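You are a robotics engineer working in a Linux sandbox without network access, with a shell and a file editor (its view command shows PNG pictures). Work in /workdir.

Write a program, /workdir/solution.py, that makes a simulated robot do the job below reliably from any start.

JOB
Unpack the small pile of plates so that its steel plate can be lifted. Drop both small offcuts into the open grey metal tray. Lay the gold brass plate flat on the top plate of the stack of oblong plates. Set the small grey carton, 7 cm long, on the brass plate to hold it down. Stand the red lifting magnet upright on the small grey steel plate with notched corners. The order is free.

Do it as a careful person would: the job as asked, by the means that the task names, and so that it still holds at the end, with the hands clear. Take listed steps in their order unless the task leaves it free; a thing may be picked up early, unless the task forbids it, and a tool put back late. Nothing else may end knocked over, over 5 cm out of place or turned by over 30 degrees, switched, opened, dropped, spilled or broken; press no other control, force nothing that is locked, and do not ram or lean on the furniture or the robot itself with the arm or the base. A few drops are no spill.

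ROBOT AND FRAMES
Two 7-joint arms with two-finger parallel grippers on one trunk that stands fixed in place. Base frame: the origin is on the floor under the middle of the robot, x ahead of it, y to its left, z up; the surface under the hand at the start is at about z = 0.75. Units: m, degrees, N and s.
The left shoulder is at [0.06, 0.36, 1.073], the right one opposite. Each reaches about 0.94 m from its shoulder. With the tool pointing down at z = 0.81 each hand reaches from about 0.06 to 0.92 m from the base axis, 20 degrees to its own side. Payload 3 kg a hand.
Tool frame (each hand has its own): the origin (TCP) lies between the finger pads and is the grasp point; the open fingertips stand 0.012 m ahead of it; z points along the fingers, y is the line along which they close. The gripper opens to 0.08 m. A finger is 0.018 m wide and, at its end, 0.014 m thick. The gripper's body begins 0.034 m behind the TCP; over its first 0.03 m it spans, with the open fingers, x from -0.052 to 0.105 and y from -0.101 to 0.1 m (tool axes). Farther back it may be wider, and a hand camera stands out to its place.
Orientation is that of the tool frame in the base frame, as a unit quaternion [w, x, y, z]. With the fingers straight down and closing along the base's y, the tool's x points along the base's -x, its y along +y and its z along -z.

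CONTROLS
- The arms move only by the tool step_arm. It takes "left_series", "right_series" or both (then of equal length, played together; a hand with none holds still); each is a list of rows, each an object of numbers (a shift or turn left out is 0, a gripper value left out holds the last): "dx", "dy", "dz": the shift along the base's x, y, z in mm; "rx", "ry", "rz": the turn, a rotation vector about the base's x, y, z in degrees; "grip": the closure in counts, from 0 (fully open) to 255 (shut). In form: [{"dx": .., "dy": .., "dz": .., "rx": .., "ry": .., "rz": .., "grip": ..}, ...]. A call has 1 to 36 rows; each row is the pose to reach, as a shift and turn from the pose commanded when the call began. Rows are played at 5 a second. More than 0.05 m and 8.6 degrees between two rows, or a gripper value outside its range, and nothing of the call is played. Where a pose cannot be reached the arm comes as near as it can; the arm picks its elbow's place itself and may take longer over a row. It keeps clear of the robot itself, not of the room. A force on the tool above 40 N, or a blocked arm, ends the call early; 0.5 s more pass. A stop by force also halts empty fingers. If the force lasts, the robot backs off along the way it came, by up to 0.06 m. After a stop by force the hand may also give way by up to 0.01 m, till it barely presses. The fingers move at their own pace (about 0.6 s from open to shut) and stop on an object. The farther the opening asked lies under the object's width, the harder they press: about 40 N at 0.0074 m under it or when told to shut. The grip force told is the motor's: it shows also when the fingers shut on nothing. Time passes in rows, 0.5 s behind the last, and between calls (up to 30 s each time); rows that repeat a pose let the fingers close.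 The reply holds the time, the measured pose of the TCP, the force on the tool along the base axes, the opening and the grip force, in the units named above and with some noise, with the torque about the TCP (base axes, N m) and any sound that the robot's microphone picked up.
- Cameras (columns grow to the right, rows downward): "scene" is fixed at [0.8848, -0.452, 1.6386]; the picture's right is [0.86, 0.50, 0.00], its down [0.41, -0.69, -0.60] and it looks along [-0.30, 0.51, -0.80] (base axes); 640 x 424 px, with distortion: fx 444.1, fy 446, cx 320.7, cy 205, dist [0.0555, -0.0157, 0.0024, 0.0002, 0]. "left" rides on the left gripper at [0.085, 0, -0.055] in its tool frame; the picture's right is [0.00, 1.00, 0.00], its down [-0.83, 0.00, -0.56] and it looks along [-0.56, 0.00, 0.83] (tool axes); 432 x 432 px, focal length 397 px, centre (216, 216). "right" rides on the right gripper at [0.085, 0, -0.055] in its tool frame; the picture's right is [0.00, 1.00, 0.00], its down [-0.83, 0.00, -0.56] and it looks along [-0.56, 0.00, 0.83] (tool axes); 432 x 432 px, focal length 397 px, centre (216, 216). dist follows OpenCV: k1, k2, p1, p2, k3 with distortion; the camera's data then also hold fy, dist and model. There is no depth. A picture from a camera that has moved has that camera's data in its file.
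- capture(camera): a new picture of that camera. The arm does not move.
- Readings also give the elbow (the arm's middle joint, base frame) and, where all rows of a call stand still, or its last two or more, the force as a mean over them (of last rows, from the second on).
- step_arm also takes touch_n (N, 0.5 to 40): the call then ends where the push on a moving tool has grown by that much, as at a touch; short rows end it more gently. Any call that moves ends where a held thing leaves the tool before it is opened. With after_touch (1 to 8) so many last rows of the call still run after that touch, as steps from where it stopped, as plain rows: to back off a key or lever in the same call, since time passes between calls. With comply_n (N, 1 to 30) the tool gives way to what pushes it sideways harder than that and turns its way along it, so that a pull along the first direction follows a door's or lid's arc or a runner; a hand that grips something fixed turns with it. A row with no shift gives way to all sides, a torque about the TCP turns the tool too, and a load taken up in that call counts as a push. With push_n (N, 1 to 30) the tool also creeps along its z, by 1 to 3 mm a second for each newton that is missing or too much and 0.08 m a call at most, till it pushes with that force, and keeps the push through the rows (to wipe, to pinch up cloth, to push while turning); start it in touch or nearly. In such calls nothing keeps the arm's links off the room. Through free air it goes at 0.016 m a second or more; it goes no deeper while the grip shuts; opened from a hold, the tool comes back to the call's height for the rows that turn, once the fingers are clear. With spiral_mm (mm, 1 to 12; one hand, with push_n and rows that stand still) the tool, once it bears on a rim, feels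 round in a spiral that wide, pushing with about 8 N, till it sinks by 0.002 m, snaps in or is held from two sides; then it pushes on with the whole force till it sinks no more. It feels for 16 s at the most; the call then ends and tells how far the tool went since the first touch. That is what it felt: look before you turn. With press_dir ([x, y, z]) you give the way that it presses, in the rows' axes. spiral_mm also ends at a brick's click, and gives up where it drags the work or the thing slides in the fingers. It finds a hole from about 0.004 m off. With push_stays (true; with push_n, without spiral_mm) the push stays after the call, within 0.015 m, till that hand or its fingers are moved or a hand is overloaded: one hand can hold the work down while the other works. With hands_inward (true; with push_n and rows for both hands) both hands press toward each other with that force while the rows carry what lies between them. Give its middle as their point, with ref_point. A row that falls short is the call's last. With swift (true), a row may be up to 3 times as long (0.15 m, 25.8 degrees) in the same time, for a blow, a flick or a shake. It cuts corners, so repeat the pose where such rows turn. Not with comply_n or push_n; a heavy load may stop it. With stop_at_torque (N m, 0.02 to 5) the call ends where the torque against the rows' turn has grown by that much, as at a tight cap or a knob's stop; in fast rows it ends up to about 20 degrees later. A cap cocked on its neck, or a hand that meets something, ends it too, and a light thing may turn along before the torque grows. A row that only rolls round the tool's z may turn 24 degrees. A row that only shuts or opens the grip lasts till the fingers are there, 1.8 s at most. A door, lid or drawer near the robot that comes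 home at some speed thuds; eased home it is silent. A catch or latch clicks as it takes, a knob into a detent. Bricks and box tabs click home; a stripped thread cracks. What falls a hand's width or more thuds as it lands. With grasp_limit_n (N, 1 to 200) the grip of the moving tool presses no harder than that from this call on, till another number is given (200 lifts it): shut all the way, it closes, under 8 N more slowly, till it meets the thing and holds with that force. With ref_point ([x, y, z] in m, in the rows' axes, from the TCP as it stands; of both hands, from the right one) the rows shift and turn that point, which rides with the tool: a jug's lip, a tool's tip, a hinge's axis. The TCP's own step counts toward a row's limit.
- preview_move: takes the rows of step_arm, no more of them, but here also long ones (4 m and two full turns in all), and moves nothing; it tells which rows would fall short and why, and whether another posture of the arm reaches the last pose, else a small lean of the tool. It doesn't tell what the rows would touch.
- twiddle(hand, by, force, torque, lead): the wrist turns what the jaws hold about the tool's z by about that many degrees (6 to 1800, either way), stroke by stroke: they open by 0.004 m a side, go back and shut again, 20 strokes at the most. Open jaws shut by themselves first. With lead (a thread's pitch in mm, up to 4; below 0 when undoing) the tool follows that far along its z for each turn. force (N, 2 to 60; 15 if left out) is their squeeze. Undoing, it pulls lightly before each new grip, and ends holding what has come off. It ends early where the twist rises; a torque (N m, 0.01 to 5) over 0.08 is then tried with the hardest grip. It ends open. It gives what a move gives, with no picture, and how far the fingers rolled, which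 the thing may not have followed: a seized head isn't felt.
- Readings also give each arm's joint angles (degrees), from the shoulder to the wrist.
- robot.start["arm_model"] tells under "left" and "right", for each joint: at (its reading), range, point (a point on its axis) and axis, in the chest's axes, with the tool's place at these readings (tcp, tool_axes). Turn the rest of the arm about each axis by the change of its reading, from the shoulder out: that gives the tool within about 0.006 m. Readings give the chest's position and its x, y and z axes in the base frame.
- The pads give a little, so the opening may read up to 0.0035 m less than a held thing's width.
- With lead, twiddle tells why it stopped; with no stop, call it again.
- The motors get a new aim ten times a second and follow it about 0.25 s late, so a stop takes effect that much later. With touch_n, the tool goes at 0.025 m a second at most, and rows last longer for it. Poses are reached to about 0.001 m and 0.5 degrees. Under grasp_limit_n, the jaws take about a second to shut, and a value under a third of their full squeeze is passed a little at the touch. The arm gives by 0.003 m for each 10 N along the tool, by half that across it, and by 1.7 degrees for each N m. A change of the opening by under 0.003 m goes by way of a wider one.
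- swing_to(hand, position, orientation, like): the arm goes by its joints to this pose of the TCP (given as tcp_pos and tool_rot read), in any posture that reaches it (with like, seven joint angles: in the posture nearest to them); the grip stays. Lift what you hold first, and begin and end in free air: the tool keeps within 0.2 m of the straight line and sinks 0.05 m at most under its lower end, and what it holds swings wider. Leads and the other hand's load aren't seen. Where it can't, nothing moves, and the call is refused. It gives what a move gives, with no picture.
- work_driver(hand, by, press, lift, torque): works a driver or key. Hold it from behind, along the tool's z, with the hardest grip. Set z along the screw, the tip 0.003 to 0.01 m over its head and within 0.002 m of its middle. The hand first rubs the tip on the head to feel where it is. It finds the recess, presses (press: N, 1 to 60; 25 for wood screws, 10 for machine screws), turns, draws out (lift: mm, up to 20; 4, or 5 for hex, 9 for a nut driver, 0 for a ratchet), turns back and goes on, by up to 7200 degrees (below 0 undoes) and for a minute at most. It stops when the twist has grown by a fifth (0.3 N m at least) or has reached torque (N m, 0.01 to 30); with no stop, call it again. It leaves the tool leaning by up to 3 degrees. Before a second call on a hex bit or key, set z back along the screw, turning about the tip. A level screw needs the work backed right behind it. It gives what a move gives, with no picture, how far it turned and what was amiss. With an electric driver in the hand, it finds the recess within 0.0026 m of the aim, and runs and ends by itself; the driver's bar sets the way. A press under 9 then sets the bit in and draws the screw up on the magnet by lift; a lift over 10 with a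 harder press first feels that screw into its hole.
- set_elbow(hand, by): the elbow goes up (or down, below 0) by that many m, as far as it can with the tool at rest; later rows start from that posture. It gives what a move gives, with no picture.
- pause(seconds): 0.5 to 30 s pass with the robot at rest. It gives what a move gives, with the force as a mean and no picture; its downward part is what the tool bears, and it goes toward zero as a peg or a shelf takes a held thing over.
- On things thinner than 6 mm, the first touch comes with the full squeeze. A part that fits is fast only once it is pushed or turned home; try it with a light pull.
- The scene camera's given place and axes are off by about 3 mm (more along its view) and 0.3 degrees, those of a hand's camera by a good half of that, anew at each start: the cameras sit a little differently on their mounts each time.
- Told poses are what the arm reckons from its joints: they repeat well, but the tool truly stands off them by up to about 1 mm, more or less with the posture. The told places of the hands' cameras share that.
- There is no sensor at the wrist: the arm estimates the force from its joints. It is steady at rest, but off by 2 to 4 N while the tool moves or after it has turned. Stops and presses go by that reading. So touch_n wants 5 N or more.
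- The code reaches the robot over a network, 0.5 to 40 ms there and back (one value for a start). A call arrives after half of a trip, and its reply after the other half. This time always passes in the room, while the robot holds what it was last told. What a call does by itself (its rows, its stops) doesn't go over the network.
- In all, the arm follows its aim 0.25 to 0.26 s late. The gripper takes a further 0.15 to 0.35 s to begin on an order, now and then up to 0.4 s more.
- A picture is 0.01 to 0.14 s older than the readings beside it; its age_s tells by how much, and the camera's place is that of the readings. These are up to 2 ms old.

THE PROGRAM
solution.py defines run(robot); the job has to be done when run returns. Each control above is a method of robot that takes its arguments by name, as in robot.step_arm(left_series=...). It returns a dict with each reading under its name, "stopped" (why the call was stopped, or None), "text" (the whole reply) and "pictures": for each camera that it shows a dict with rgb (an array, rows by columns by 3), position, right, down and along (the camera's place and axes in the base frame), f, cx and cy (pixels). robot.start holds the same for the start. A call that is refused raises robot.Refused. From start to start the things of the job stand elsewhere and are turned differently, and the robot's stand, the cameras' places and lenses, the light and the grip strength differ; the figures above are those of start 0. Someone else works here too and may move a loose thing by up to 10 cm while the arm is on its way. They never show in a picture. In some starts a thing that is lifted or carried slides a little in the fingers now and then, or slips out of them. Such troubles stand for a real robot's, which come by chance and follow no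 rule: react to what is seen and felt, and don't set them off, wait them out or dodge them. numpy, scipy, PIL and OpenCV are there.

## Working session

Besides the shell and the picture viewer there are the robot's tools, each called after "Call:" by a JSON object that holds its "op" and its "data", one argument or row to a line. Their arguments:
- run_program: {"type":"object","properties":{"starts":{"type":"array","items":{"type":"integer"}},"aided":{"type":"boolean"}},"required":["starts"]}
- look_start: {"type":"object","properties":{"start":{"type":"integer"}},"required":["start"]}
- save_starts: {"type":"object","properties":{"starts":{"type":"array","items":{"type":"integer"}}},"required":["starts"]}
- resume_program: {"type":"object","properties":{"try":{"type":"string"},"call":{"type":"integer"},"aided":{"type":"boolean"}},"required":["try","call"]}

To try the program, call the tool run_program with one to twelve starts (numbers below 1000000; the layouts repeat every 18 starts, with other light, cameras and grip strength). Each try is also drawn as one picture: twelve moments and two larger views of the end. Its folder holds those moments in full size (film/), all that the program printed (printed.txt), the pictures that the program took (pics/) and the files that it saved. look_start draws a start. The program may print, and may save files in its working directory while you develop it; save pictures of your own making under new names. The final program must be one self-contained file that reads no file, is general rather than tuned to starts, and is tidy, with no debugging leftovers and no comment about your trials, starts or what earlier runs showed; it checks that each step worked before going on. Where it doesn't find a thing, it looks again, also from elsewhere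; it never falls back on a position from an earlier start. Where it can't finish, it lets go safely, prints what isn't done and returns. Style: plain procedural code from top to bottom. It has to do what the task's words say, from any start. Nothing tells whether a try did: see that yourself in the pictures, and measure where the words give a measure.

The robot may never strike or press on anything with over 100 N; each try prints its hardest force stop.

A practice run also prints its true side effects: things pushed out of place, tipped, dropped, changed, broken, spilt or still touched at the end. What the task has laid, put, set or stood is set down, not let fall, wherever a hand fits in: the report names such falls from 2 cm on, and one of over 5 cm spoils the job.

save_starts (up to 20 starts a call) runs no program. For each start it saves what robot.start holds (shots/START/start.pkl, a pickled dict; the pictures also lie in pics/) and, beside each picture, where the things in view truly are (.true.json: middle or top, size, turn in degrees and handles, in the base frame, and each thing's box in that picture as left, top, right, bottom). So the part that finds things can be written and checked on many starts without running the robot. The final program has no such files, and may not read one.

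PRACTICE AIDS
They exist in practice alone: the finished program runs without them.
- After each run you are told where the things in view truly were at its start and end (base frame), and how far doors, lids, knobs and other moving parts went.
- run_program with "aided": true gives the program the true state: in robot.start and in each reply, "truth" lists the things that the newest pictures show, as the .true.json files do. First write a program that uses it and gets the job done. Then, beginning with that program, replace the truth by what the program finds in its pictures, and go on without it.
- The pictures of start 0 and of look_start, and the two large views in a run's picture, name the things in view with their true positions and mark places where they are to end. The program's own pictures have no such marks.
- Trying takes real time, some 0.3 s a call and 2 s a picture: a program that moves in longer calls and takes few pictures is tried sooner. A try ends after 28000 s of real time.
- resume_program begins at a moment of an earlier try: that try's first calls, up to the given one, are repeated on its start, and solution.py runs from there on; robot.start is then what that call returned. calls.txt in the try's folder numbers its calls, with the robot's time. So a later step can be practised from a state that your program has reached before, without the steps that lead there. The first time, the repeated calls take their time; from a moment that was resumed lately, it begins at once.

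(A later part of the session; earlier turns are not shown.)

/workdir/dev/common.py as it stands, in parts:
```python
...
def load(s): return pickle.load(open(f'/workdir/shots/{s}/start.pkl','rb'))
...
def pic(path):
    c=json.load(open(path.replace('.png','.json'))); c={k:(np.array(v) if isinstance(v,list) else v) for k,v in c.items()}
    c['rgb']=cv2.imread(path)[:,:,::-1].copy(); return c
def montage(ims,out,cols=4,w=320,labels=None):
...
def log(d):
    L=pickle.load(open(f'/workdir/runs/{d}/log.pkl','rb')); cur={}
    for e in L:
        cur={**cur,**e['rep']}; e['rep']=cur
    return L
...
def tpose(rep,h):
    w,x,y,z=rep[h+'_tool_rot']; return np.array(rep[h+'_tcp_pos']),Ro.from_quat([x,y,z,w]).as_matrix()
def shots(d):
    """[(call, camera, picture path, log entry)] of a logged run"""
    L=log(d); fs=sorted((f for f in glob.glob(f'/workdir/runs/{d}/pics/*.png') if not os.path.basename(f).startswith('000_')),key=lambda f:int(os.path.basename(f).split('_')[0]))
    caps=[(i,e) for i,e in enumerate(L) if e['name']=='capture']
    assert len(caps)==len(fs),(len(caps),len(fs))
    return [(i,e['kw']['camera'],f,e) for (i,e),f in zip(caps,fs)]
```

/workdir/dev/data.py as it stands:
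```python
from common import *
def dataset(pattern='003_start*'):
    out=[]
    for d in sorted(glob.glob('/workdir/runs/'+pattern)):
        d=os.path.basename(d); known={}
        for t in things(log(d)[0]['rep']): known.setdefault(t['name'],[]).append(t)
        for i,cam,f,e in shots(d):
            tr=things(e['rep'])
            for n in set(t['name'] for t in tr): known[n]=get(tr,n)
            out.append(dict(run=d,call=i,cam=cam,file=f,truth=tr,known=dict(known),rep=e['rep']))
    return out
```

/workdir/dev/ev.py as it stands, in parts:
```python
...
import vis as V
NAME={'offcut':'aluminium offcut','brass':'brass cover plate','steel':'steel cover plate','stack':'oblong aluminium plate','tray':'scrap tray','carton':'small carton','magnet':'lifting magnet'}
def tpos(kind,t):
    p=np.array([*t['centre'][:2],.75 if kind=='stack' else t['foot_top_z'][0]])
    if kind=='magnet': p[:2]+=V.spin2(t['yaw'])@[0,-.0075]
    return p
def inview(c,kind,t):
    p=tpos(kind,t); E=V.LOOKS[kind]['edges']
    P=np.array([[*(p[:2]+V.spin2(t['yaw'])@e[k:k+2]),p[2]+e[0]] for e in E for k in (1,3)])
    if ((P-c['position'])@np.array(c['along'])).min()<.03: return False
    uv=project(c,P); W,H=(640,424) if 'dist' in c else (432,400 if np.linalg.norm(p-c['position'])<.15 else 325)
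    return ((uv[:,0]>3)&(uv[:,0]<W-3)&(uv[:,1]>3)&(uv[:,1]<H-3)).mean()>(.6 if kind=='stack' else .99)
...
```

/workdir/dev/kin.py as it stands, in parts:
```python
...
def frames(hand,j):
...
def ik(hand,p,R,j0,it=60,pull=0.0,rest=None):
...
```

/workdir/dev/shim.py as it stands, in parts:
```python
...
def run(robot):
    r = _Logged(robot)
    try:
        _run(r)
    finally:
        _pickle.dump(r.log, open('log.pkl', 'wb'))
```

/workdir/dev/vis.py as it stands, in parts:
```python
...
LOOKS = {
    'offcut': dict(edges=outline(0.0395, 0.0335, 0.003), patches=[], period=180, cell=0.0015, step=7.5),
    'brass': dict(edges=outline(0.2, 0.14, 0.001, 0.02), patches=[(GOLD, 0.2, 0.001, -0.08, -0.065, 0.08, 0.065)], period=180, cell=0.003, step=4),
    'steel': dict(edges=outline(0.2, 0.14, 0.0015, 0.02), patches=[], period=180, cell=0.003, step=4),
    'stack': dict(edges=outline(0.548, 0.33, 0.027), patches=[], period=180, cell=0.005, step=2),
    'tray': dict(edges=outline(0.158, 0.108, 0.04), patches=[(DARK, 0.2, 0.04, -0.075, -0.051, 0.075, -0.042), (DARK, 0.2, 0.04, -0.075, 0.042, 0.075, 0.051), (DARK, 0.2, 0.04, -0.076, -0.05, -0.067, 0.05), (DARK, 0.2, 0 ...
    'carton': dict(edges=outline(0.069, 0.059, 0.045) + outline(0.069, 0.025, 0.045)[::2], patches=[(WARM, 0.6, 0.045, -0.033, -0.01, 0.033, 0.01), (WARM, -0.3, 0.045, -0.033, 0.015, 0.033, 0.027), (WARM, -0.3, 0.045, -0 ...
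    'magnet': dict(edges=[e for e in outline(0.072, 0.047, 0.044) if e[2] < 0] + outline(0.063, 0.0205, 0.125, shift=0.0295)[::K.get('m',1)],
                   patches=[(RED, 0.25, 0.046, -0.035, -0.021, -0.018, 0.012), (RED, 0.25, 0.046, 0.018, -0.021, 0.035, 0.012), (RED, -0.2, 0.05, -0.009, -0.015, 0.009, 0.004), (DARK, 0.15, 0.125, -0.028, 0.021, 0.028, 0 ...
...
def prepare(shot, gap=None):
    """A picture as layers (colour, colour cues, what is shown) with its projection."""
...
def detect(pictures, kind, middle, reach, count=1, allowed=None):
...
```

```bash
cd /workdir; head -10 runs/006_start1/printed.txt; cd dev; python3 - <<'E'
from common import *
for s in (1,7,8):
    L=log('003_start%d'%s)
    for i,e in enumerate(L):
        r=e['rep']
        if e['name']=='step_arm' and r['stopped'] and ('blocked' in r['stopped'] or 'limit' in r['stopped']):
            p,R=tpose(r,'left'); print(s,i,e['stack'][-1:],p,np.round(np.degrees(np.arctan2(-R[1,0],-R[0,0]))),r['left_joint angles'],r['stopped'][:70])
print(load(0)['arm_model']['left'])
print(load(0)['text'][:1500])
E
```

```text
swing [0.58, 0.34, 0.95] 45 [2, 5, 0, 132, 0, 43, 47] [0.5802, 0.3401, 0.9499] 1.7 None
   then [2, 11, 0, 133, 0, 37, 47]
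swing [0.58, 0.34, 0.95] -45 [-4, 5, 6, 132, -1, 43, -42] [0.5801, 0.3403, 0.9499] 2.8 None
   then [2, 11, 0, 133, 0, 36, -42]
swing [0.4, 0.2, 1.1] -90 [24, -32, 1, 146, 0, 66, -65] [0.4003, 0.2001, 1.1] 2.0 None
   then [24, -29, 1, 151, 0, 58, -65]
swing [0.42, -0.1, 1.0] -20 [28, 11, 25, 116, -6, 54, 36] [0.4199, -0.0997, 0.9994] 3.1 None
   then [29, 16, 24, 118, -9, 47, 38]
swing [0.8, 0.45, 0.95] 45 [-5, 43, -3, 73, 2, 65, 37] [0.7995, 0.4515, 0.9501] 2.0 None
   then [-5, 46, -3, 74, 3, 60, 37]
1 97 ['move:43'] [ 0.4601 -0.0528  1.0286] -37.0 [50.2, 7.6, -4.7, 115.2, 0.9, 58.2, 8.4] stopped in row 15 (left hand): the arm was blocked (upper arm on somet
1 98 ['move:43'] [ 0.4602 -0.0528  1.0282] -36.0 [50.2, 7.6, -4.7, 115.3, 0.8, 58.1, 8.7] stopped in row 2 (left hand): the arm was blocked (upper arm on someth
1 100 ['move:43'] [ 0.4605 -0.053   1.028 ] -36.0 [50.3, 7.7, -4.6, 115.2, 0.8, 58.1, 8.7] stopped in row 2 (left hand): the arm was blocked (upper arm on someth
1 102 ['move:43'] [ 0.4602 -0.054   1.0238] -36.0 [50.3, 8.0, -4.6, 115.4, 0.8, 57.5, 8.8] stopped in row 1 (left hand): the arm was blocked (upper arm on someth
1 104 ['fingers:48'] [ 0.4613 -0.0538  1.0236] -36.0 [50.2, 8.0, -4.6, 115.4, 0.9, 57.4, 8.7] stopped in row 1 (left hand): the arm was blocked (upper arm on someth
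1 105 ['fingers:48'] [ 0.4616 -0.0528  1.024 ] -36.0 [50.2, 7.9, -4.6, 115.7, 0.5, 57.1, 8.9] stopped in row 1 (left hand): the arm was blocked (upper arm on someth
1 106 ['move:43'] [ 0.4614 -0.0514  1.0318] -36.0 [49.6, 7.3, -4.1, 115.1, 0.4, 58.4, 9.0] stopped in row 2 (left hand): the arm was blocked (upper arm on someth
1 113 ['move:43'] [ 0.4476 -0.0892  1.0024] -40.0 [48.8, 12.2, 0.2, 112.9, 0.8, 55.8, 8.8] stopped in row 3 (left hand): the arm was blocked; the commanded pose 
1 115 ['move:43'] [ 0.4357 -0.1179  0.9261] -41.0 [50.0, 20.7, 1.7, 113.0, -0.2, 47.2, 10.5] stopped in row 4 (left hand): the arm was blocked (upper arm on someth
1 117 ['move:43'] [ 0.4354 -0.1189  0.9177] -41.0 [50.0, 21.6, 1.8, 113.1, -0.3, 46.3, 10.6] stopped in row 1 (left hand): the arm was blocked (upper arm on someth
1 119 ['fingers:48'] [ 0.4359 -0.1182  0.9176] -41.0 [50.0, 21.6, 1.7, 113.1, -0.5, 46.3, 10.7] stopped in row 1 (left hand): the arm was blocked (upper arm on someth
1 120 ['fingers:48'] [ 0.437  -0.1174  0.917 ] -41.0 [50.0, 21.6, 1.7, 113.1, -0.6, 46.3, 10.9] stopped in row 1 (left hand): the arm was blocked (upper arm on someth
1 121 ['move:43'] [ 0.4368 -0.1171  0.9167] -41.0 [50.0, 21.6, 1.7, 113.2, -0.6, 46.2, 10.9] stopped in row 1 (left hand): the arm was blocked (upper arm on someth
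1 124 ['view:78'] [ 0.4365 -0.1171  1.0116] -41.0 [49.6, 14.0, 2.1, 109.0, -0.4, 57.9, 10.8] stopped in row 1 (left hand): the arm was blocked (upper arm on someth
1 128 ['move:43'] [ 0.427  -0.1396  0.9507] -43.0 [50.5, 20.5, 3.3, 109.3, -1.7, 51.2, 11.6] stopped in row 3 (left hand): the arm was blocked (upper arm on someth
1 130 ['move:43'] [ 0.4268 -0.137   0.9554] -43.0 [50.3, 19.8, 3.4, 109.4, -1.6, 52.0, 11.6] stopped in row 1 (left hand): the arm was blocked (upper arm on someth
1 132 ['move:43'] [ 0.4267 -0.1372  0.9527] -43.0 [50.3, 20.0, 3.4, 109.7, -1.6, 51.5, 11.6] stopped in row 1 (left hand): the arm was blocked (upper arm on someth
1 134 ['fingers:48'] [ 0.4266 -0.1369  0.9526] -43.0 [50.3, 20.0, 3.4, 109.7, -1.6, 51.5, 11.7] stopped in row 1 (left hand): the arm was blocked (upper arm on someth
1 135 ['fingers:48'] [ 0.4266 -0.1367  0.9525] -43.0 [50.3, 19.9, 3.4, 109.7, -1.7, 51.5, 11.7] stopped in row 1 (left hand): the arm was blocked (upper arm on someth
1 136 ['move:43'] [ 0.4263 -0.1365  0.9523] -43.0 [50.3, 19.9, 3.4, 109.8, -1.7, 51.5, 11.8] stopped in row 1 (left hand): the arm was blocked (upper arm on someth
1 138 ['rise:82'] [ 0.4266 -0.1364  0.9964] -43.0 [49.9, 16.6, 3.9, 107.7, -1.7, 56.8, 11.8] stopped in row 3 (left hand): the arm was blocked (upper arm on someth
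1 139 ['view:78'] [ 0.431  -0.1252  0.996 ] -42.0 [49.3, 15.5, 3.6, 109.3, -1.7, 56.2, 11.7] stopped in row 2 (left hand): the arm was blocked; the commanded pose 
1 143 ['move:43'] [ 0.4229 -0.1546  0.9333] -44.0 [49.9, 23.2, 5.1, 108.0, -2.4, 49.2, 11.9] stopped in row 3 (left hand): the arm was blocked (upper arm on someth
1 145 ['move:43'] [ 0.4216 -0.1528  0.9293] -44.0 [49.8, 23.5, 5.3, 108.1, -2.6, 49.5, 12.1] stopped in row 1 (left hand): the arm was blocked (upper arm on someth
1 147 ['move:43'] [ 0.422  -0.1535  0.9047] -44.0 [49.8, 25.8, 5.3, 108.6, -3.0, 46.6, 12.4] stopped in row 1 (left hand): the arm was blocked (upper arm on someth
1 149 ['fingers:48'] [ 0.4233 -0.1535  0.9056] -44.0 [49.8, 25.8, 5.2, 108.6, -3.3, 46.5, 12.5] stopped in row 1 (left hand): the arm was blocked (upper arm on someth
1 150 ['fingers:48'] [ 0.4245 -0.1532  0.9058] -44.0 [49.9, 25.7, 5.1, 108.6, -3.5, 46.3, 12.6] stopped in row 1 (left hand): the arm was blocked (upper arm on someth
1 154 ['view:78'] [ 0.4252 -0.153   1.0145] -44.0 [49.3, 17.4, 5.8, 103.9, -2.3, 59.4, 11.8] stopped in row 1 (left hand): the arm was blocked (upper arm on someth
1 160 ['move:43'] [ 0.4195 -0.1569  0.823 ] -45.0 [49.7, 34.6, 5.6, 108.6, -5.3, 37.3, 13.6] stopped in row 3 (left hand): the arm was blocked (upper arm on someth
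1 162 ['move:43'] [ 0.4207 -0.1569  0.8008] -45.0 [49.8, 37.2, 5.3, 108.0, -5.7, 35.3, 13.8] stopped in row 2 (left hand): the arm was blocked (upper arm on someth
7 97 ['move:43'] [0.5561 0.1627 1.0174] -28.0 [50.0, 2.4, -28.6, 124.0, 1.3, 55.6, -7.2] stopped in row 9 (left hand): the arm was blocked; the commanded pose 
7 98 ['move:43'] [0.5563 0.1623 1.0172] -28.0 [50.0, 2.4, -28.5, 124.1, 1.3, 55.3, -7.3] stopped in row 2 (left hand): the arm was blocked (upper arm on someth
7 100 ['move:43'] [0.5561 0.1614 1.015 ] -28.0 [50.0, 2.6, -28.4, 124.2, 1.4, 55.1, -7.3] stopped in row 2 (left hand): the arm was blocked (upper arm on someth
7 102 ['move:43'] [0.5558 0.1599 1.0114] -28.0 [49.9, 2.9, -28.2, 124.5, 1.4, 54.5, -6.9] stopped in row 1 (left hand): the arm was blocked (upper arm on someth
7 111 ['move:43'] [0.5349 0.1012 1.0261] -34.0 [50.0, 2.3, -21.7, 122.8, 1.0, 55.7, -6.7] stopped in row 11 (left hand): the arm was blocked; the commanded pose
7 112 ['move:43'] [0.5348 0.1006 1.0261] -34.0 [50.0, 2.2, -21.6, 122.9, 1.0, 55.6, -6.6] stopped in row 1 (left hand): the arm was blocked (upper arm on someth
7 114 ['move:43'] [0.5324 0.0935 1.0096] -35.0 [50.0, 3.7, -20.9, 123.7, 1.6, 53.4, -6.9] stopped in row 2 (left hand): the arm was blocked (upper arm on someth
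7 116 ['move:43'] [0.5335 0.0967 1.0146] -35.0 [49.7, 3.2, -20.9, 123.5, 1.2, 54.1, -6.5] stopped in row 1 (left hand): the arm was blocked (upper arm on someth
7 125 ['move:43'] [0.5037 0.0129 1.0394] -44.0 [50.1, 4.8, -12.4, 117.5, 0.8, 58.0, -6.2] stopped in row 12 (left hand): the arm was blocked; the commanded pose
7 126 ['move:43'] [0.5008 0.006  0.9557] -44.0 [49.2, 11.6, -10.6, 121.9, 2.7, 47.2, -7.5] stopped in row 4 (left hand): the arm was blocked (upper arm on someth
8 147 ['move:43'] [0.4198 0.2382 0.8381] -45.0 [15.2, 2.4, 3.4, 159.8, 0.0, 17.7, -26.5] stopped in row 3 (left hand): the arm was blocked; the commanded pose 
8 149 ['move:43'] [0.4215 0.2367 0.8355] -45.0 [15.3, 3.1, 3.4, 159.5, -0.3, 17.1, -26.3] stopped in row 1 (left hand): the arm was blocked (hand on something o
8 162 ['move:43'] [0.4204 0.2387 0.8361] -45.0 [13.7, 2.9, 4.7, 159.4, -0.3, 18.1, -26.4] stopped in row 3 (left hand): the force on the tool passed its limit a
8 164 ['move:43'] [0.4204 0.2374 0.8338] -45.0 [13.8, 3.5, 4.7, 159.2, -0.5, 17.8, -26.1] stopped in row 1 (left hand): the arm was blocked; the commanded pose 
8 177 ['move:43'] [0.4217 0.2381 0.8367] -45.0 [12.4, 2.9, 6.0, 159.4, -0.8, 17.7, -25.6] stopped in row 3 (left hand): the arm was blocked; the commanded pose 
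8 179 ['move:43'] [0.4206 0.2357 0.8315] -45.0 [12.8, 4.0, 5.8, 159.1, -2.4, 17.4, -24.1] stopped in row 1 (left hand): the arm was blocked; the commanded pose 
8 192 ['move:43'] [0.4222 0.238  0.8363] -45.0 [11.8, 3.1, 6.6, 159.2, -0.7, 17.7, -26.0] stopped in row 3 (left hand): the arm was blocked; the commanded pose 
8 194 ['move:43'] [0.4231 0.2367 0.834 ] -45.0 [11.8, 3.6, 6.6, 159.0, -1.1, 17.5, -25.7] stopped in row 1 (left hand): the arm was blocked; the commanded pose 
{'at': [10.46, 0.57, 4.38, 108.17, -0.06, 71.29, 15.0], 'range': [[-164.0, 164.0], [-99.0, 99.0], [-164.0, 164.0], [6.0, 174.0], [-164.0, 164.0], [-33.0, 179.0], [-209.0, 119.0]], 'point': [[0.06, 0.36, 0.0], [0.06, 0.36, 0.0], [0.0631, 0.3594, 0.316], [0.1428, 0.3383, 0.3152], [0.52, 0.2383, 0.2699], [0.52, 0.2383, 0.2699], [0.605, 0.2158, 0.1629]], 'axis': [[0.0, 0.0, -1.0], [0.1816, 0.9834, 0.0], [-0.0098, 0.0018, -1.0], [0.2562, 0.9666, -0.0008], [-0.9153, 0.2428, 0.3213], [0.2565, 0.9666, 0.0002], [0.0005, -0.0003, 1.0]], 'slides': [False, False, False, False, False, False, False], 'tcp': [0.6049, 0.2158, 0.0629], 'tool_axes': [[-1.0, -0.0025, 0.0005], [-0.0025, 1.0, 0.0003], [-0.0005, 0.0003, -1.0]]}
clock: 0.0
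left_tcp_pos: [0.605, 0.2158, 1.136]
left_tool_rot: [0.0, -0.001, 1.0, 0.0]
left_ft_force: [0.0, 0.0, 0.0]
left_moment: [0.0, 0.0, 0.0]
left_finger_gap: 0.0801
left_finger_force: 0.1
left_joint angles: [10.5, 0.6, 4.4, 108.2, -0.1, 71.3, 15.0]
left_elbow: [0.1431, 0.338, 1.3881]
right_tcp_pos: [0.5023, -0.175, 1.1386]
right_tool_rot: [0.0, 0.0, 1.0, 0.0]
right_ft_force: [0.0, 0.0, 0.0]
right_moment: [0.0, 0.0, 0.0]
right_finger_gap: 0.0801
right_finger_force: 0.1
right_joint angles: [13.3, -14.4, 8.6, 124.2, 2.3, 70.0, 20.9]
right_elbow: [0.0579, -0.348, 1.3992]
chest position: [0.0001, 0.0003, 1.073]
chest axes: [[1.0, -0.0002, 0.0], [0.0002, 1.0, 0.0], [0.0, 0.0, 1.0]]
```

```bash
cd /workdir/dev; cat > t8.py <<'E'
from common import *
from kin import *
import sys
E=[]
for s in (1,2,3,4,5,6,7,8,9,10,13,17):
    L=log('003_start%d'%s)
    for i,e in enumerate(L):
        r=e['rep']
        if e['name']=='step_arm' and 'left_series' in e['kw'] and not r['stopped']:
            r0=L[i-1]['rep']; p0,R0=tpose(r0,'left'); p,R=tpose(r,'left')
            if np.linalg.norm(p-p0)<.03: continue
            j=np.array(r0['left_joint angles']); F=frames('left',j); off=F[7][:3,3]-p0
            w=Ro.from_matrix(R@R0.T).as_rotvec()
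            for t in np.linspace(0,1,30)[1:]: j,_=ik('left',p0+(p-p0)*t+off,Ro.from_rotvec(w*t).as_matrix()@R0,j,it=3)
            E.append(r['left_joint angles'][0]-j[0])
            if s==7 and i<100 or abs(E[-1])>12: print(s,i,p.round(2),np.round(np.degrees(np.arctan2(-R[1,0],-R[0,0]))),np.round(r0['left_joint angles'])[:3],np.round(r['left_joint angles']),'pred',j.round()[:3])
print(np.percentile(E,[0,5,25,50,75,95,100]))
E
python3 t8.py
```

```text
7 1 [0.67 0.53 1.04] -0.0 [  3. -26.   3.] [ -8.  25.  -8.  86.  -1.  84. -15.] pred [-8. 25. -8.]
7 10 [0.44 0.15 1.08] 0.0 [-8. 25. -8.] [ 14.  -9.  11. 126.  10.  82.  21.] pred [14. -9. 11.]
7 12 [0.67 0.31 1.04] -0.0 [14. -9. 11.] [ 3. 22.  2. 91.  1. 83.  4.] pred [ 3. 22.  1.]
7 15 [0.79 0.26 0.95] 16.0 [ 3. 22.  2.] [ 8. 41. -1. 76.  1. 63. 24.] pred [ 8. 41. -1.]
7 16 [0.79 0.26 0.87] 16.0 [ 8. 41. -1.] [ 8. 48. -1. 77.  1. 55. 24.] pred [ 8. 47. -1.]
7 18 [0.79 0.26 0.8 ] 16.0 [ 8. 48. -1.] [ 8. 54. -0. 76.  1. 49. 23.] pred [ 8. 54. -0.]
7 22 [0.79 0.26 0.83] 16.0 [ 8. 55. -1.] [ 8. 51. -1. 77.  0. 52. 23.] pred [ 8. 51. -1.]
7 24 [0.79 0.26 0.93] 16.0 [ 8. 51. -1.] [ 8. 43. -1. 76.  1. 61. 24.] pred [ 8. 43. -1.]
7 25 [0.55 0.15 0.93] -20.0 [ 8. 43. -1.] [ 14.   9.   9. 130.  -2.  41.   4.] pred [14.  9.  9.]
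7 26 [0.38 0.22 0.93] -20.0 [14.  9.  9.] [ 16. -21.  10. 164.   5.  36.   1.] pred [ 16. -20.  10.]
7 28 [0.38 0.22 0.79] -20.0 [ 16. -21.  10.] [ 15.  10.   6. 163. -12.   7.  13.] pred [16. 10.  6.]
7 31 [0.38 0.22 0.96] -20.0 [15. 10.  6.] [ 13. -26.  12. 163.   8.  43.  -1.] pred [ 15. -26.  11.]
7 34 [0.69 0.28 0.95] -18.0 [ 13. -26.  12.] [  3.  23.   4. 106.  -2.  52.  -9.] pred [ 3. 23.  5.]
7 35 [0.69 0.28 0.87] -18.0 [ 3. 23.  4.] [  3.  30.   4. 108.  -3.  42.  -9.] pred [ 3. 30.  4.]
7 37 [0.69 0.28 0.8 ] -18.0 [ 3. 30.  4.] [  4.  38.   3. 107.  -4.  36.  -8.] pred [ 4. 38.  3.]
7 41 [0.69 0.28 0.83] -18.0 [ 4. 39.  3.] [  4.  34.   4. 108.  -3.  38.  -9.] pred [ 4. 34.  4.]
7 43 [0.69 0.28 0.93] -18.0 [ 4. 34.  4.] [  3.  24.   4. 107.  -2.  49.  -9.] pred [ 3. 24.  4.]
7 44 [0.55 0.15 0.93] -20.0 [ 3. 24.  4.] [ 13.   9.  10. 130.  -3.  42.   6.] pred [13.  9. 10.]
7 45 [0.38 0.22 0.93] -20.0 [13.  9. 10.] [ 15. -20.  10. 164.   6.  36.  -0.] pred [ 15. -20.  10.]
7 47 [0.38 0.21 0.79] -20.0 [ 15. -20.  10.] [ 14.  10.   7. 163. -11.   7.  12.] pred [15. 10.  7.]
7 50 [0.38 0.22 0.96] -20.0 [15. 10.  7.] [ 13. -26.  13. 163.   8.  43.  -1.] pred [ 14. -26.  12.]
7 53 [0.38 0.22 1.05] -20.0 [ 13. -26.  13.] [ 13. -36.  11. 155.   7.  60.  -1.] pred [ 13. -36.  11.]
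7 54 [0.73 0.06 1.01] -0.0 [ 13. -36.  11.] [  8.  37.   2.  91.  87.  76. -38.] pred [ 9. 37.  1.]
7 55 [0.73 0.   0.93] -0.0 [ 8. 37.  2.] [ 12.  48.   5.  85.  90.  70. -42.] pred [12. 48.  4.]
7 56 [ 0.73 -0.04  0.93] -0.0 [12. 48.  5.] [ 14.  49.   6.  82.  91.  66. -40.] pred [15. 49.  6.]
7 59 [ 0.73 -0.04  0.98] 0.0 [14. 50.  6.] [ 16.  44.   4.  84.  91.  67. -37.] pred [15. 45.  6.]
7 61 [0.72 0.5  0.98] -0.0 [16. 44.  4.] [-23.  54. -11.  67.  72. 114. -39.] pred [-23.  54. -12.]
7 62 [0.72 0.47 0.87] 0.0 [-23.  54. -11.] [ -9.  51. -20.  80.  62.  90. -48.] pred [ -9.  51. -19.]
7 72 [0.72 0.5  0.82] -0.0 [  1.  49. -24.] [ -2.  51. -24.  84.  54.  74. -48.] pred [ -1.  51. -25.]
7 73 [0.72 0.5  0.97] -0.0 [ -2.  51. -24.] [  0.  38. -29.  83.  48.  85. -40.] pred [  0.  38. -28.]
7 74 [0.65 0.43 0.98] -0.0 [  0.  38. -29.] [ 32.  21. -42. 110.  16.  60. -17.] pred [ 31.  20. -41.]
[-3.56663996 -0.6591041  -0.1657756  -0.03236298  0.07833176  0.41426361
  1.80364116]
```

```bash
cd /workdir/dev; sed -i "s/\[::K.get('m',1)\]/[::2]/" vis.py; cat > t9.py <<'E'
from ev import *
from multiprocessing import Pool
cv2.setNumThreads(1)
D=dataset()
def P(d): return V.prepare(pic(d['file']),None if d['cam']=='scene' else d['rep'][d['cam']+'_finger_gap'])
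def job(run):
    Q=[d for d in D if d['run']==run]; out=run[4:]
    left=[P(d) for d in Q if d['cam']=='left' and d['call']<14]
    st=Q[0]['known']['oblong aluminium plate'][0]; t0=time.time()
    r=V.detect(left,'stack',[.7,.3,.75],.25,2)
    out+=' stack %s %.1f %.2f/%.2f t%.1f'%(np.round((r[0]['at']-tpos('stack',st))[:2]*1000),r[0]['yaw'],r[0]['score'],r[1]['score'],time.time()-t0)
    d=[d for d in Q if d['cam']=='right'][2]; b=d['known']['brass cover plate'][0]; r=V.detect([P(d)],'brass',tpos('brass',b)+[.02,.01,0],.1,1)
    out+=' brass %s %.1f'%(np.round((r[0]['at']-tpos('brass',b))[:2]*1000,1),r[0]['yaw'])
    out+='\n   tray'
    for d in Q:
        if d['cam']=='scene': continue
        tr=d['known']['scrap tray'][0]; c=json.load(open(d['file'].replace('png','json')))
        ins=[o for o in get(d['truth'],'aluminium offcut') if np.linalg.norm(np.subtract(o['centre'],tr['centre'])[:2])<.06 and o['centre'][2]<.765]
        if len(ins)==1 and inview(c,'offcut',ins[0]):
            r=V.detect([P(d)],'offcut',[*tr['centre'][:2],.754],.06,2); out+=' %.2f/%.2f e%.0f z%.3f'%(r[0]['score'],r[1]['score'],1000*np.linalg.norm((r[0]['at']-ins[0]['centre'])[:2]),ins[0]['foot_top_z'][0])
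    for kind in ('magnet','carton'):
      out+='\n   '+kind; n=0
      for d in Q:
        if d['cam']=='scene' or d['rep'][d['cam']+'_finger_force']>3: continue
        for t in get(d['truth'],NAME[kind]):
            p=tpose(d['rep'],d['cam'])[0]; h=np.array(t['handles'][0] if kind=='magnet' else t['centre'])
            if np.linalg.norm((p-h)[:2])<.04 and t['tilt']<1 and n<4:
                n+=1
                r=V.detect([P(d)],kind,tpos(kind,t)+[.01,.01,0],.1,2); per=V.LOOKS[kind]['period']
                out+=' | h%.3f %.2f/%.2f e%.0f a%.0f'%(p[2]-h[2],r[0]['score'],r[1]['score'],1000*np.linalg.norm(r[0]['at']-tpos(kind,t)),(r[0]['yaw']-t['yaw']+per/2)%per-per/2)
    return out
with Pool(2) as p: print('\n'.join(p.map(job,sorted({d['run'] for d in D}))))
E
python3 t9.py
```

```text
start1 stack [1. 1.] 90.4 0.58/0.49 t1.0 brass [-1.  -0.9] 0.0
   tray 0.84/0.33 e1 z0.754 0.86/0.31 e1 z0.754 0.56/0.33 e8 z0.754
   magnet | h0.150 1.24/0.59 e2 a-0 | h0.080 1.24/0.50 e2 a-0 | h0.035 1.24/0.48 e1 a1 | h-0.000 1.10/0.49 e1 a1
   carton | h0.130 1.24/0.67 e2 a0 | h0.050 1.04/0.49 e2 a0 | h-0.001 0.44/0.09 e39 a0 | h0.130 1.06/0.32 e1 a1
start10 stack [-3. -2.] 90.4 0.55/0.44 t1.0 brass [1. 1.] 0.0
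   tray 0.87/0.27 e4 z0.754 0.88/0.29 e4 z0.754 0.42/0.38 e8 z0.754
   magnet | h0.150 1.26/0.72 e0 a1 | h0.081 1.21/0.61 e2 a1 | h0.035 1.18/0.61 e1 a-2 | h0.000 1.07/0.50 e1 a-0
   carton | h0.129 1.22/0.64 e2 a0 | h0.051 1.11/0.40 e3 a-1 | h-0.001 0.46/0.09 e38 a0 | h0.129 1.16/0.41 e3 a-0
start13 stack [-2. -1.] 89.6 0.58/0.45 t1.1 brass [ 0.1 -1. ] 0.8
   tray 0.88/0.24 e3 z0.754 0.88/0.28 e3 z0.754 0.41/0.25 e9 z0.754
   magnet | h0.149 1.26/0.59 e3 a0 | h0.081 1.23/0.59 e0 a2 | h0.035 1.23/0.50 e1 a0 | h0.000 1.13/0.50 e2 a-2
   carton | h0.129 1.25/0.33 e0 a0 | h0.051 1.16/0.43 e0 a0 | h-0.002 0.41/0.09 e40 a-5 | h0.130 1.02/0.37 e1 a-1
start17 stack [ 1. -2.] 89.6 0.58/0.45 t0.9 brass [4. 1.] 0.0
   tray 0.85/0.34 e1 z0.754 0.90/0.31 e1 z0.754 0.39/0.33 e11 z0.754
   magnet | h0.150 1.27/0.59 e2 a0 | h0.080 1.24/0.49 e4 a-1 | h0.035 1.19/0.47 e2 a-1 | h-0.000 1.08/0.47 e4 a-1
   carton | h0.129 1.21/0.35 e1 a0 | h0.050 1.12/0.58 e2 a0 | h0.000 0.45/0.13 e31 a-1 | h0.130 1.03/0.41 e3 a-1
start2 stack [0. 1.] 88.8 0.54/0.46 t1.0 brass [4. 3.] 0.0
   tray 0.86/0.23 e2 z0.754 0.85/0.21 e2 z0.754 0.42/0.34 e6 z0.754
   magnet | h0.150 1.20/0.58 e2 a1 | h0.080 1.21/0.53 e4 a-0 | h0.036 1.18/0.48 e3 a-0 | h-0.001 1.05/0.51 e4 a-2
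   carton | h0.130 1.22/0.70 e3 a0 | h0.050 1.16/0.41 e3 a0 | h-0.001 0.46/0.41 e38 a-2 | h0.129 1.01/0.34 e1 a-1
start3 stack [ 0. -1.] 90.0 0.56/0.47 t1.0 brass [-1. -1.] 0.0
   tray 0.64/0.25 e3 z0.754 0.68/0.28 e2 z0.754 0.41/0.25 e14 z0.754
   magnet | h0.150 1.25/0.63 e2 a1 | h0.080 1.19/0.58 e0 a-0 | h0.035 1.19/0.60 e1 a-0 | h0.000 1.08/0.52 e2 a2
   carton | h0.131 1.17/0.34 e2 a0 | h0.050 1.08/0.28 e2 a-1 | h-0.001 0.47/0.11 e39 a4 | h0.171 1.18/0.67 e2 a0
start4 stack [1. 1.] 90.0 0.55/0.45 t1.1 brass [2. 4.] 0.0
   tray 0.87/0.33 e2 z0.754 0.88/0.31 e3 z0.754 0.37/0.31 e8 z0.754
   magnet | h0.203 1.12/0.46 e3 a-2 | h0.150 1.26/0.58 e1 a0 | h0.080 1.25/0.52 e3 a0 | h0.035 1.26/0.51 e2 a0
   carton | h0.130 1.25/0.39 e1 a0 | h0.050 1.14/0.50 e2 a0 | h-0.001 0.44/0.10 e39 a5 | h0.130 1.09/0.34 e1 a0
start5 stack [ 1. -1.] 91.2 0.57/0.47 t1.0 brass [2. 1.] 0.0
   tray 0.88/0.35 e2 z0.754 0.85/0.28 e2 z0.754 0.32/0.31 e55 z0.754
   magnet | h0.150 1.26/0.59 e1 a0 | h0.080 1.20/0.50 e2 a0 | h0.035 1.22/0.48 e0 a2 | h0.001 1.13/0.48 e1 a0
   carton | h0.129 1.21/0.32 e0 a0 | h0.050 1.07/0.42 e1 a0 | h-0.001 0.43/0.10 e39 a-1 | h0.130 1.01/0.35 e0 a0
start6 stack [1. 1.] 90.0 0.57/0.44 t1.0 brass [5. 4.] 0.0
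   tray 0.83/0.29 e3 z0.754 0.83/0.26 e3 z0.754 0.40/0.27 e8 z0.754
   magnet | h0.149 1.25/0.70 e1 a-0 | h0.081 1.26/0.64 e4 a1 | h0.035 1.20/0.63 e5 a1 | h0.000 1.12/0.48 e4 a1
   carton | h0.130 1.26/0.34 e2 a0 | h0.050 1.10/0.42 e2 a0 | h0.000 0.47/0.40 e27 a2 | h0.131 1.12/0.37 e2 a0
start7 stack [1. 1.] 90.0 0.60/0.48 t1.1 brass [2. 1.] 0.0
   tray 0.86/0.30 e1 z0.754 0.89/0.29 e1 z0.754 0.39/0.31 e61 z0.754
   magnet | h0.150 1.25/0.59 e2 a0 | h0.081 1.25/0.51 e2 a-1 | h0.035 1.21/0.50 e2 a0 | h-0.001 1.13/0.50 e0 a-1
   carton | h0.129 1.21/0.31 e1 a0 | h0.051 1.14/0.56 e2 a0 | h-0.001 0.45/0.10 e39 a-6 | h0.129 1.01/0.34 e0 a-1
start8 stack [4. 1.] 89.6 0.46/0.37 t1.0 brass [-1.  1.] 0.0
   tray 0.83/0.24 e1 z0.754 0.83/0.30 e1 z0.754
   magnet | h0.150 1.27/0.60 e1 a-0 | h0.080 1.24/0.51 e3 a1 | h0.036 1.21/0.55 e2 a1 | h-0.000 1.10/0.48 e2 a1
   carton | h0.130 1.21/0.73 e1 a0 | h0.050 1.11/0.51 e1 a-1 | h-0.000 0.39/0.33 e27 a4 | h0.171 1.21/0.71 e1 a0
start9 stack [-3. -3.] 91.2 0.58/0.46 t1.1 brass [-2. -2.] 0.0
   tray 0.87/0.23 e1 z0.754 0.88/0.26 e1 z0.754 0.44/0.22 e8 z0.754
   magnet | h0.150 1.23/0.60 e5 a-0 | h0.081 1.19/0.48 e2 a1 | h0.034 1.20/0.47 e1 a1 | h0.000 1.13/0.47 e2 a1
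   carton | h0.129 1.21/0.36 e3 a0 | h0.051 1.15/0.41 e3 a0 | h-0.001 0.48/0.10 e38 a1 | h0.130 1.03/0.33 e3 a0
```

```bash
cd /workdir/dev; python3 - <<'E'
from common import *
for s in (1,2,3,4,5,6,7,8,9,10,13,17):
    L=log('003_start%d'%s); out=[]
    for i,e in enumerate(L):
        r=e['rep']; p,R=tpose(r,'left')
        if e['name']=='step_arm' and R[2,2]>-.7 and r['left_finger_force']>5: out.append('%.1f/%.2f'%(r['left_finger_gap']*1000,r['left_moment'][0]))
    print(s,r['left_finger_force'],out)
print(sorted(set(e['rep']['right_finger_gap'] for s in (1,9,17) for e in log('006_start%d'%s)))[:6])
E
cat ../runs/005_start2/printed.txt | cut -c1-200 | head -30
```

```text
1 0.0 ['2.5/-0.90', '1.0/-0.11', '1.0/-0.09', '1.0/-0.16', '1.0/0.29']
2 0.1 ['2.8/-0.39', '0.8/0.15', '0.0/-0.15', '0.0/0.06', '0.0/-0.01']
3 0.0 ['3.1/-0.22', '0.9/0.27', '0.9/0.35', '0.9/0.15', '0.9/0.24']
4 0.1 ['2.6/-0.76', '1.0/0.05', '1.0/0.18', '1.0/0.16', '1.0/-0.09']
5 0.0 ['2.1/-0.69', '0.9/0.23', '0.9/0.20', '0.9/0.43', '0.9/-0.23']
6 0.0 ['2.4/-0.50', '1.0/0.28', '1.0/0.25', '1.0/0.12', '1.0/0.02']
7 0.1 ['3.1/-0.53', '0.8/0.17', '0.8/0.18', '0.8/0.26', '0.8/-0.18']
8 0.0 ['3.0/-0.44', '1.0/0.23', '1.0/0.29', '1.0/0.34', '1.0/-0.36']
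9 0.1 ['1.7/-0.75', '0.7/0.20', '0.7/0.16', '0.7/0.25', '0.7/-0.07']
10 0.0 ['2.4/-0.58', '0.8/0.02', '0.8/0.17', '0.8/0.28', '0.8/-0.08']
13 0.2 ['2.4/-0.68', '1.0/0.32', '1.0/0.51', '1.0/0.05', '1.0/-0.06']
17 0.1 ['2.0/-0.58', '1.0/0.20', '1.0/0.05', '1.0/0.28', '1.0/-0.15']
[0.0, 0.0595, 0.0597, 0.0598, 0.06, 0.0601]
 err 3.2 t 60.5 left [0.7304, -0.1204, 0.962] F [1.5, -1.9, -2.0] M [0.02, -0.16, -0.26] gap 0.0008 25.3 
   in hand [ 0.  1. 64.] 2 0.0
 err 0.7 t 65.4 left [0.7154, 0.3997, 0.902] F [0.3, -2.3, -1.1] M [0.12, -0.21, -0.23] gap 0.0008 25.2 
   in hand [ 0. -0. 64.] 2 0.0
 err 1.2 t 66.5 left [0.717, 0.3978, 0.8839] F [-1.1, 0.4, -1.4] M [0.04, -0.04, -0.07] gap 0.0008 24.7 
   in hand [ 1.  0. 63.] 12 0.0
[-35.6, 55.7, 20.8, 80.9, 53.0, 87.5, -42.7]
 err 1.4 t 67.8 left [0.716, 0.3874, 0.8713] F [-0.5, -1.2, -1.0] M [0.14, -0.08, -0.21] gap 0.0008 24.8 
   in hand [ 1. -0. 63.] 24 0.0
[-31.3, 49.9, 18.0, 86.5, 49.2, 78.1, -42.4]
 err 1.2 t 68.8 left [0.716, 0.3795, 0.8574] F [0.5, 0.2, -1.2] M [0.21, -0.28, -0.24] gap 0.0008 24.8 
   in hand [ 0.  0. 64.] 33 0.0
[-27.6, 46.9, 16.1, 90.0, 46.2, 70.7, -41.4]
```

```bash
cd /workdir/dev; ls ../runs/003_start8/pics/*.png | head -12 | xargs -n1 basename | tr '\n' ' '; python3 - <<'E'
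from common import *
ims=[];lab=[]
for s in (8,1):
    S=shots('003_start%d'%s)
    for i,cam,f,e in S[:7]:
        if cam!='scene': ims.append(pic(f)['rgb']); lab.append('%d/%d %s'%(s,i,cam))
montage(ims,'o.png',6,260,lab)
E
```

```text
000_left.png 000_right.png 000_scene.png 002_left.png 004_right.png 007_right.png 009_right.png 010_scene.png 012_left.png 014_left.png 015_scene.png 018_left.png 
```

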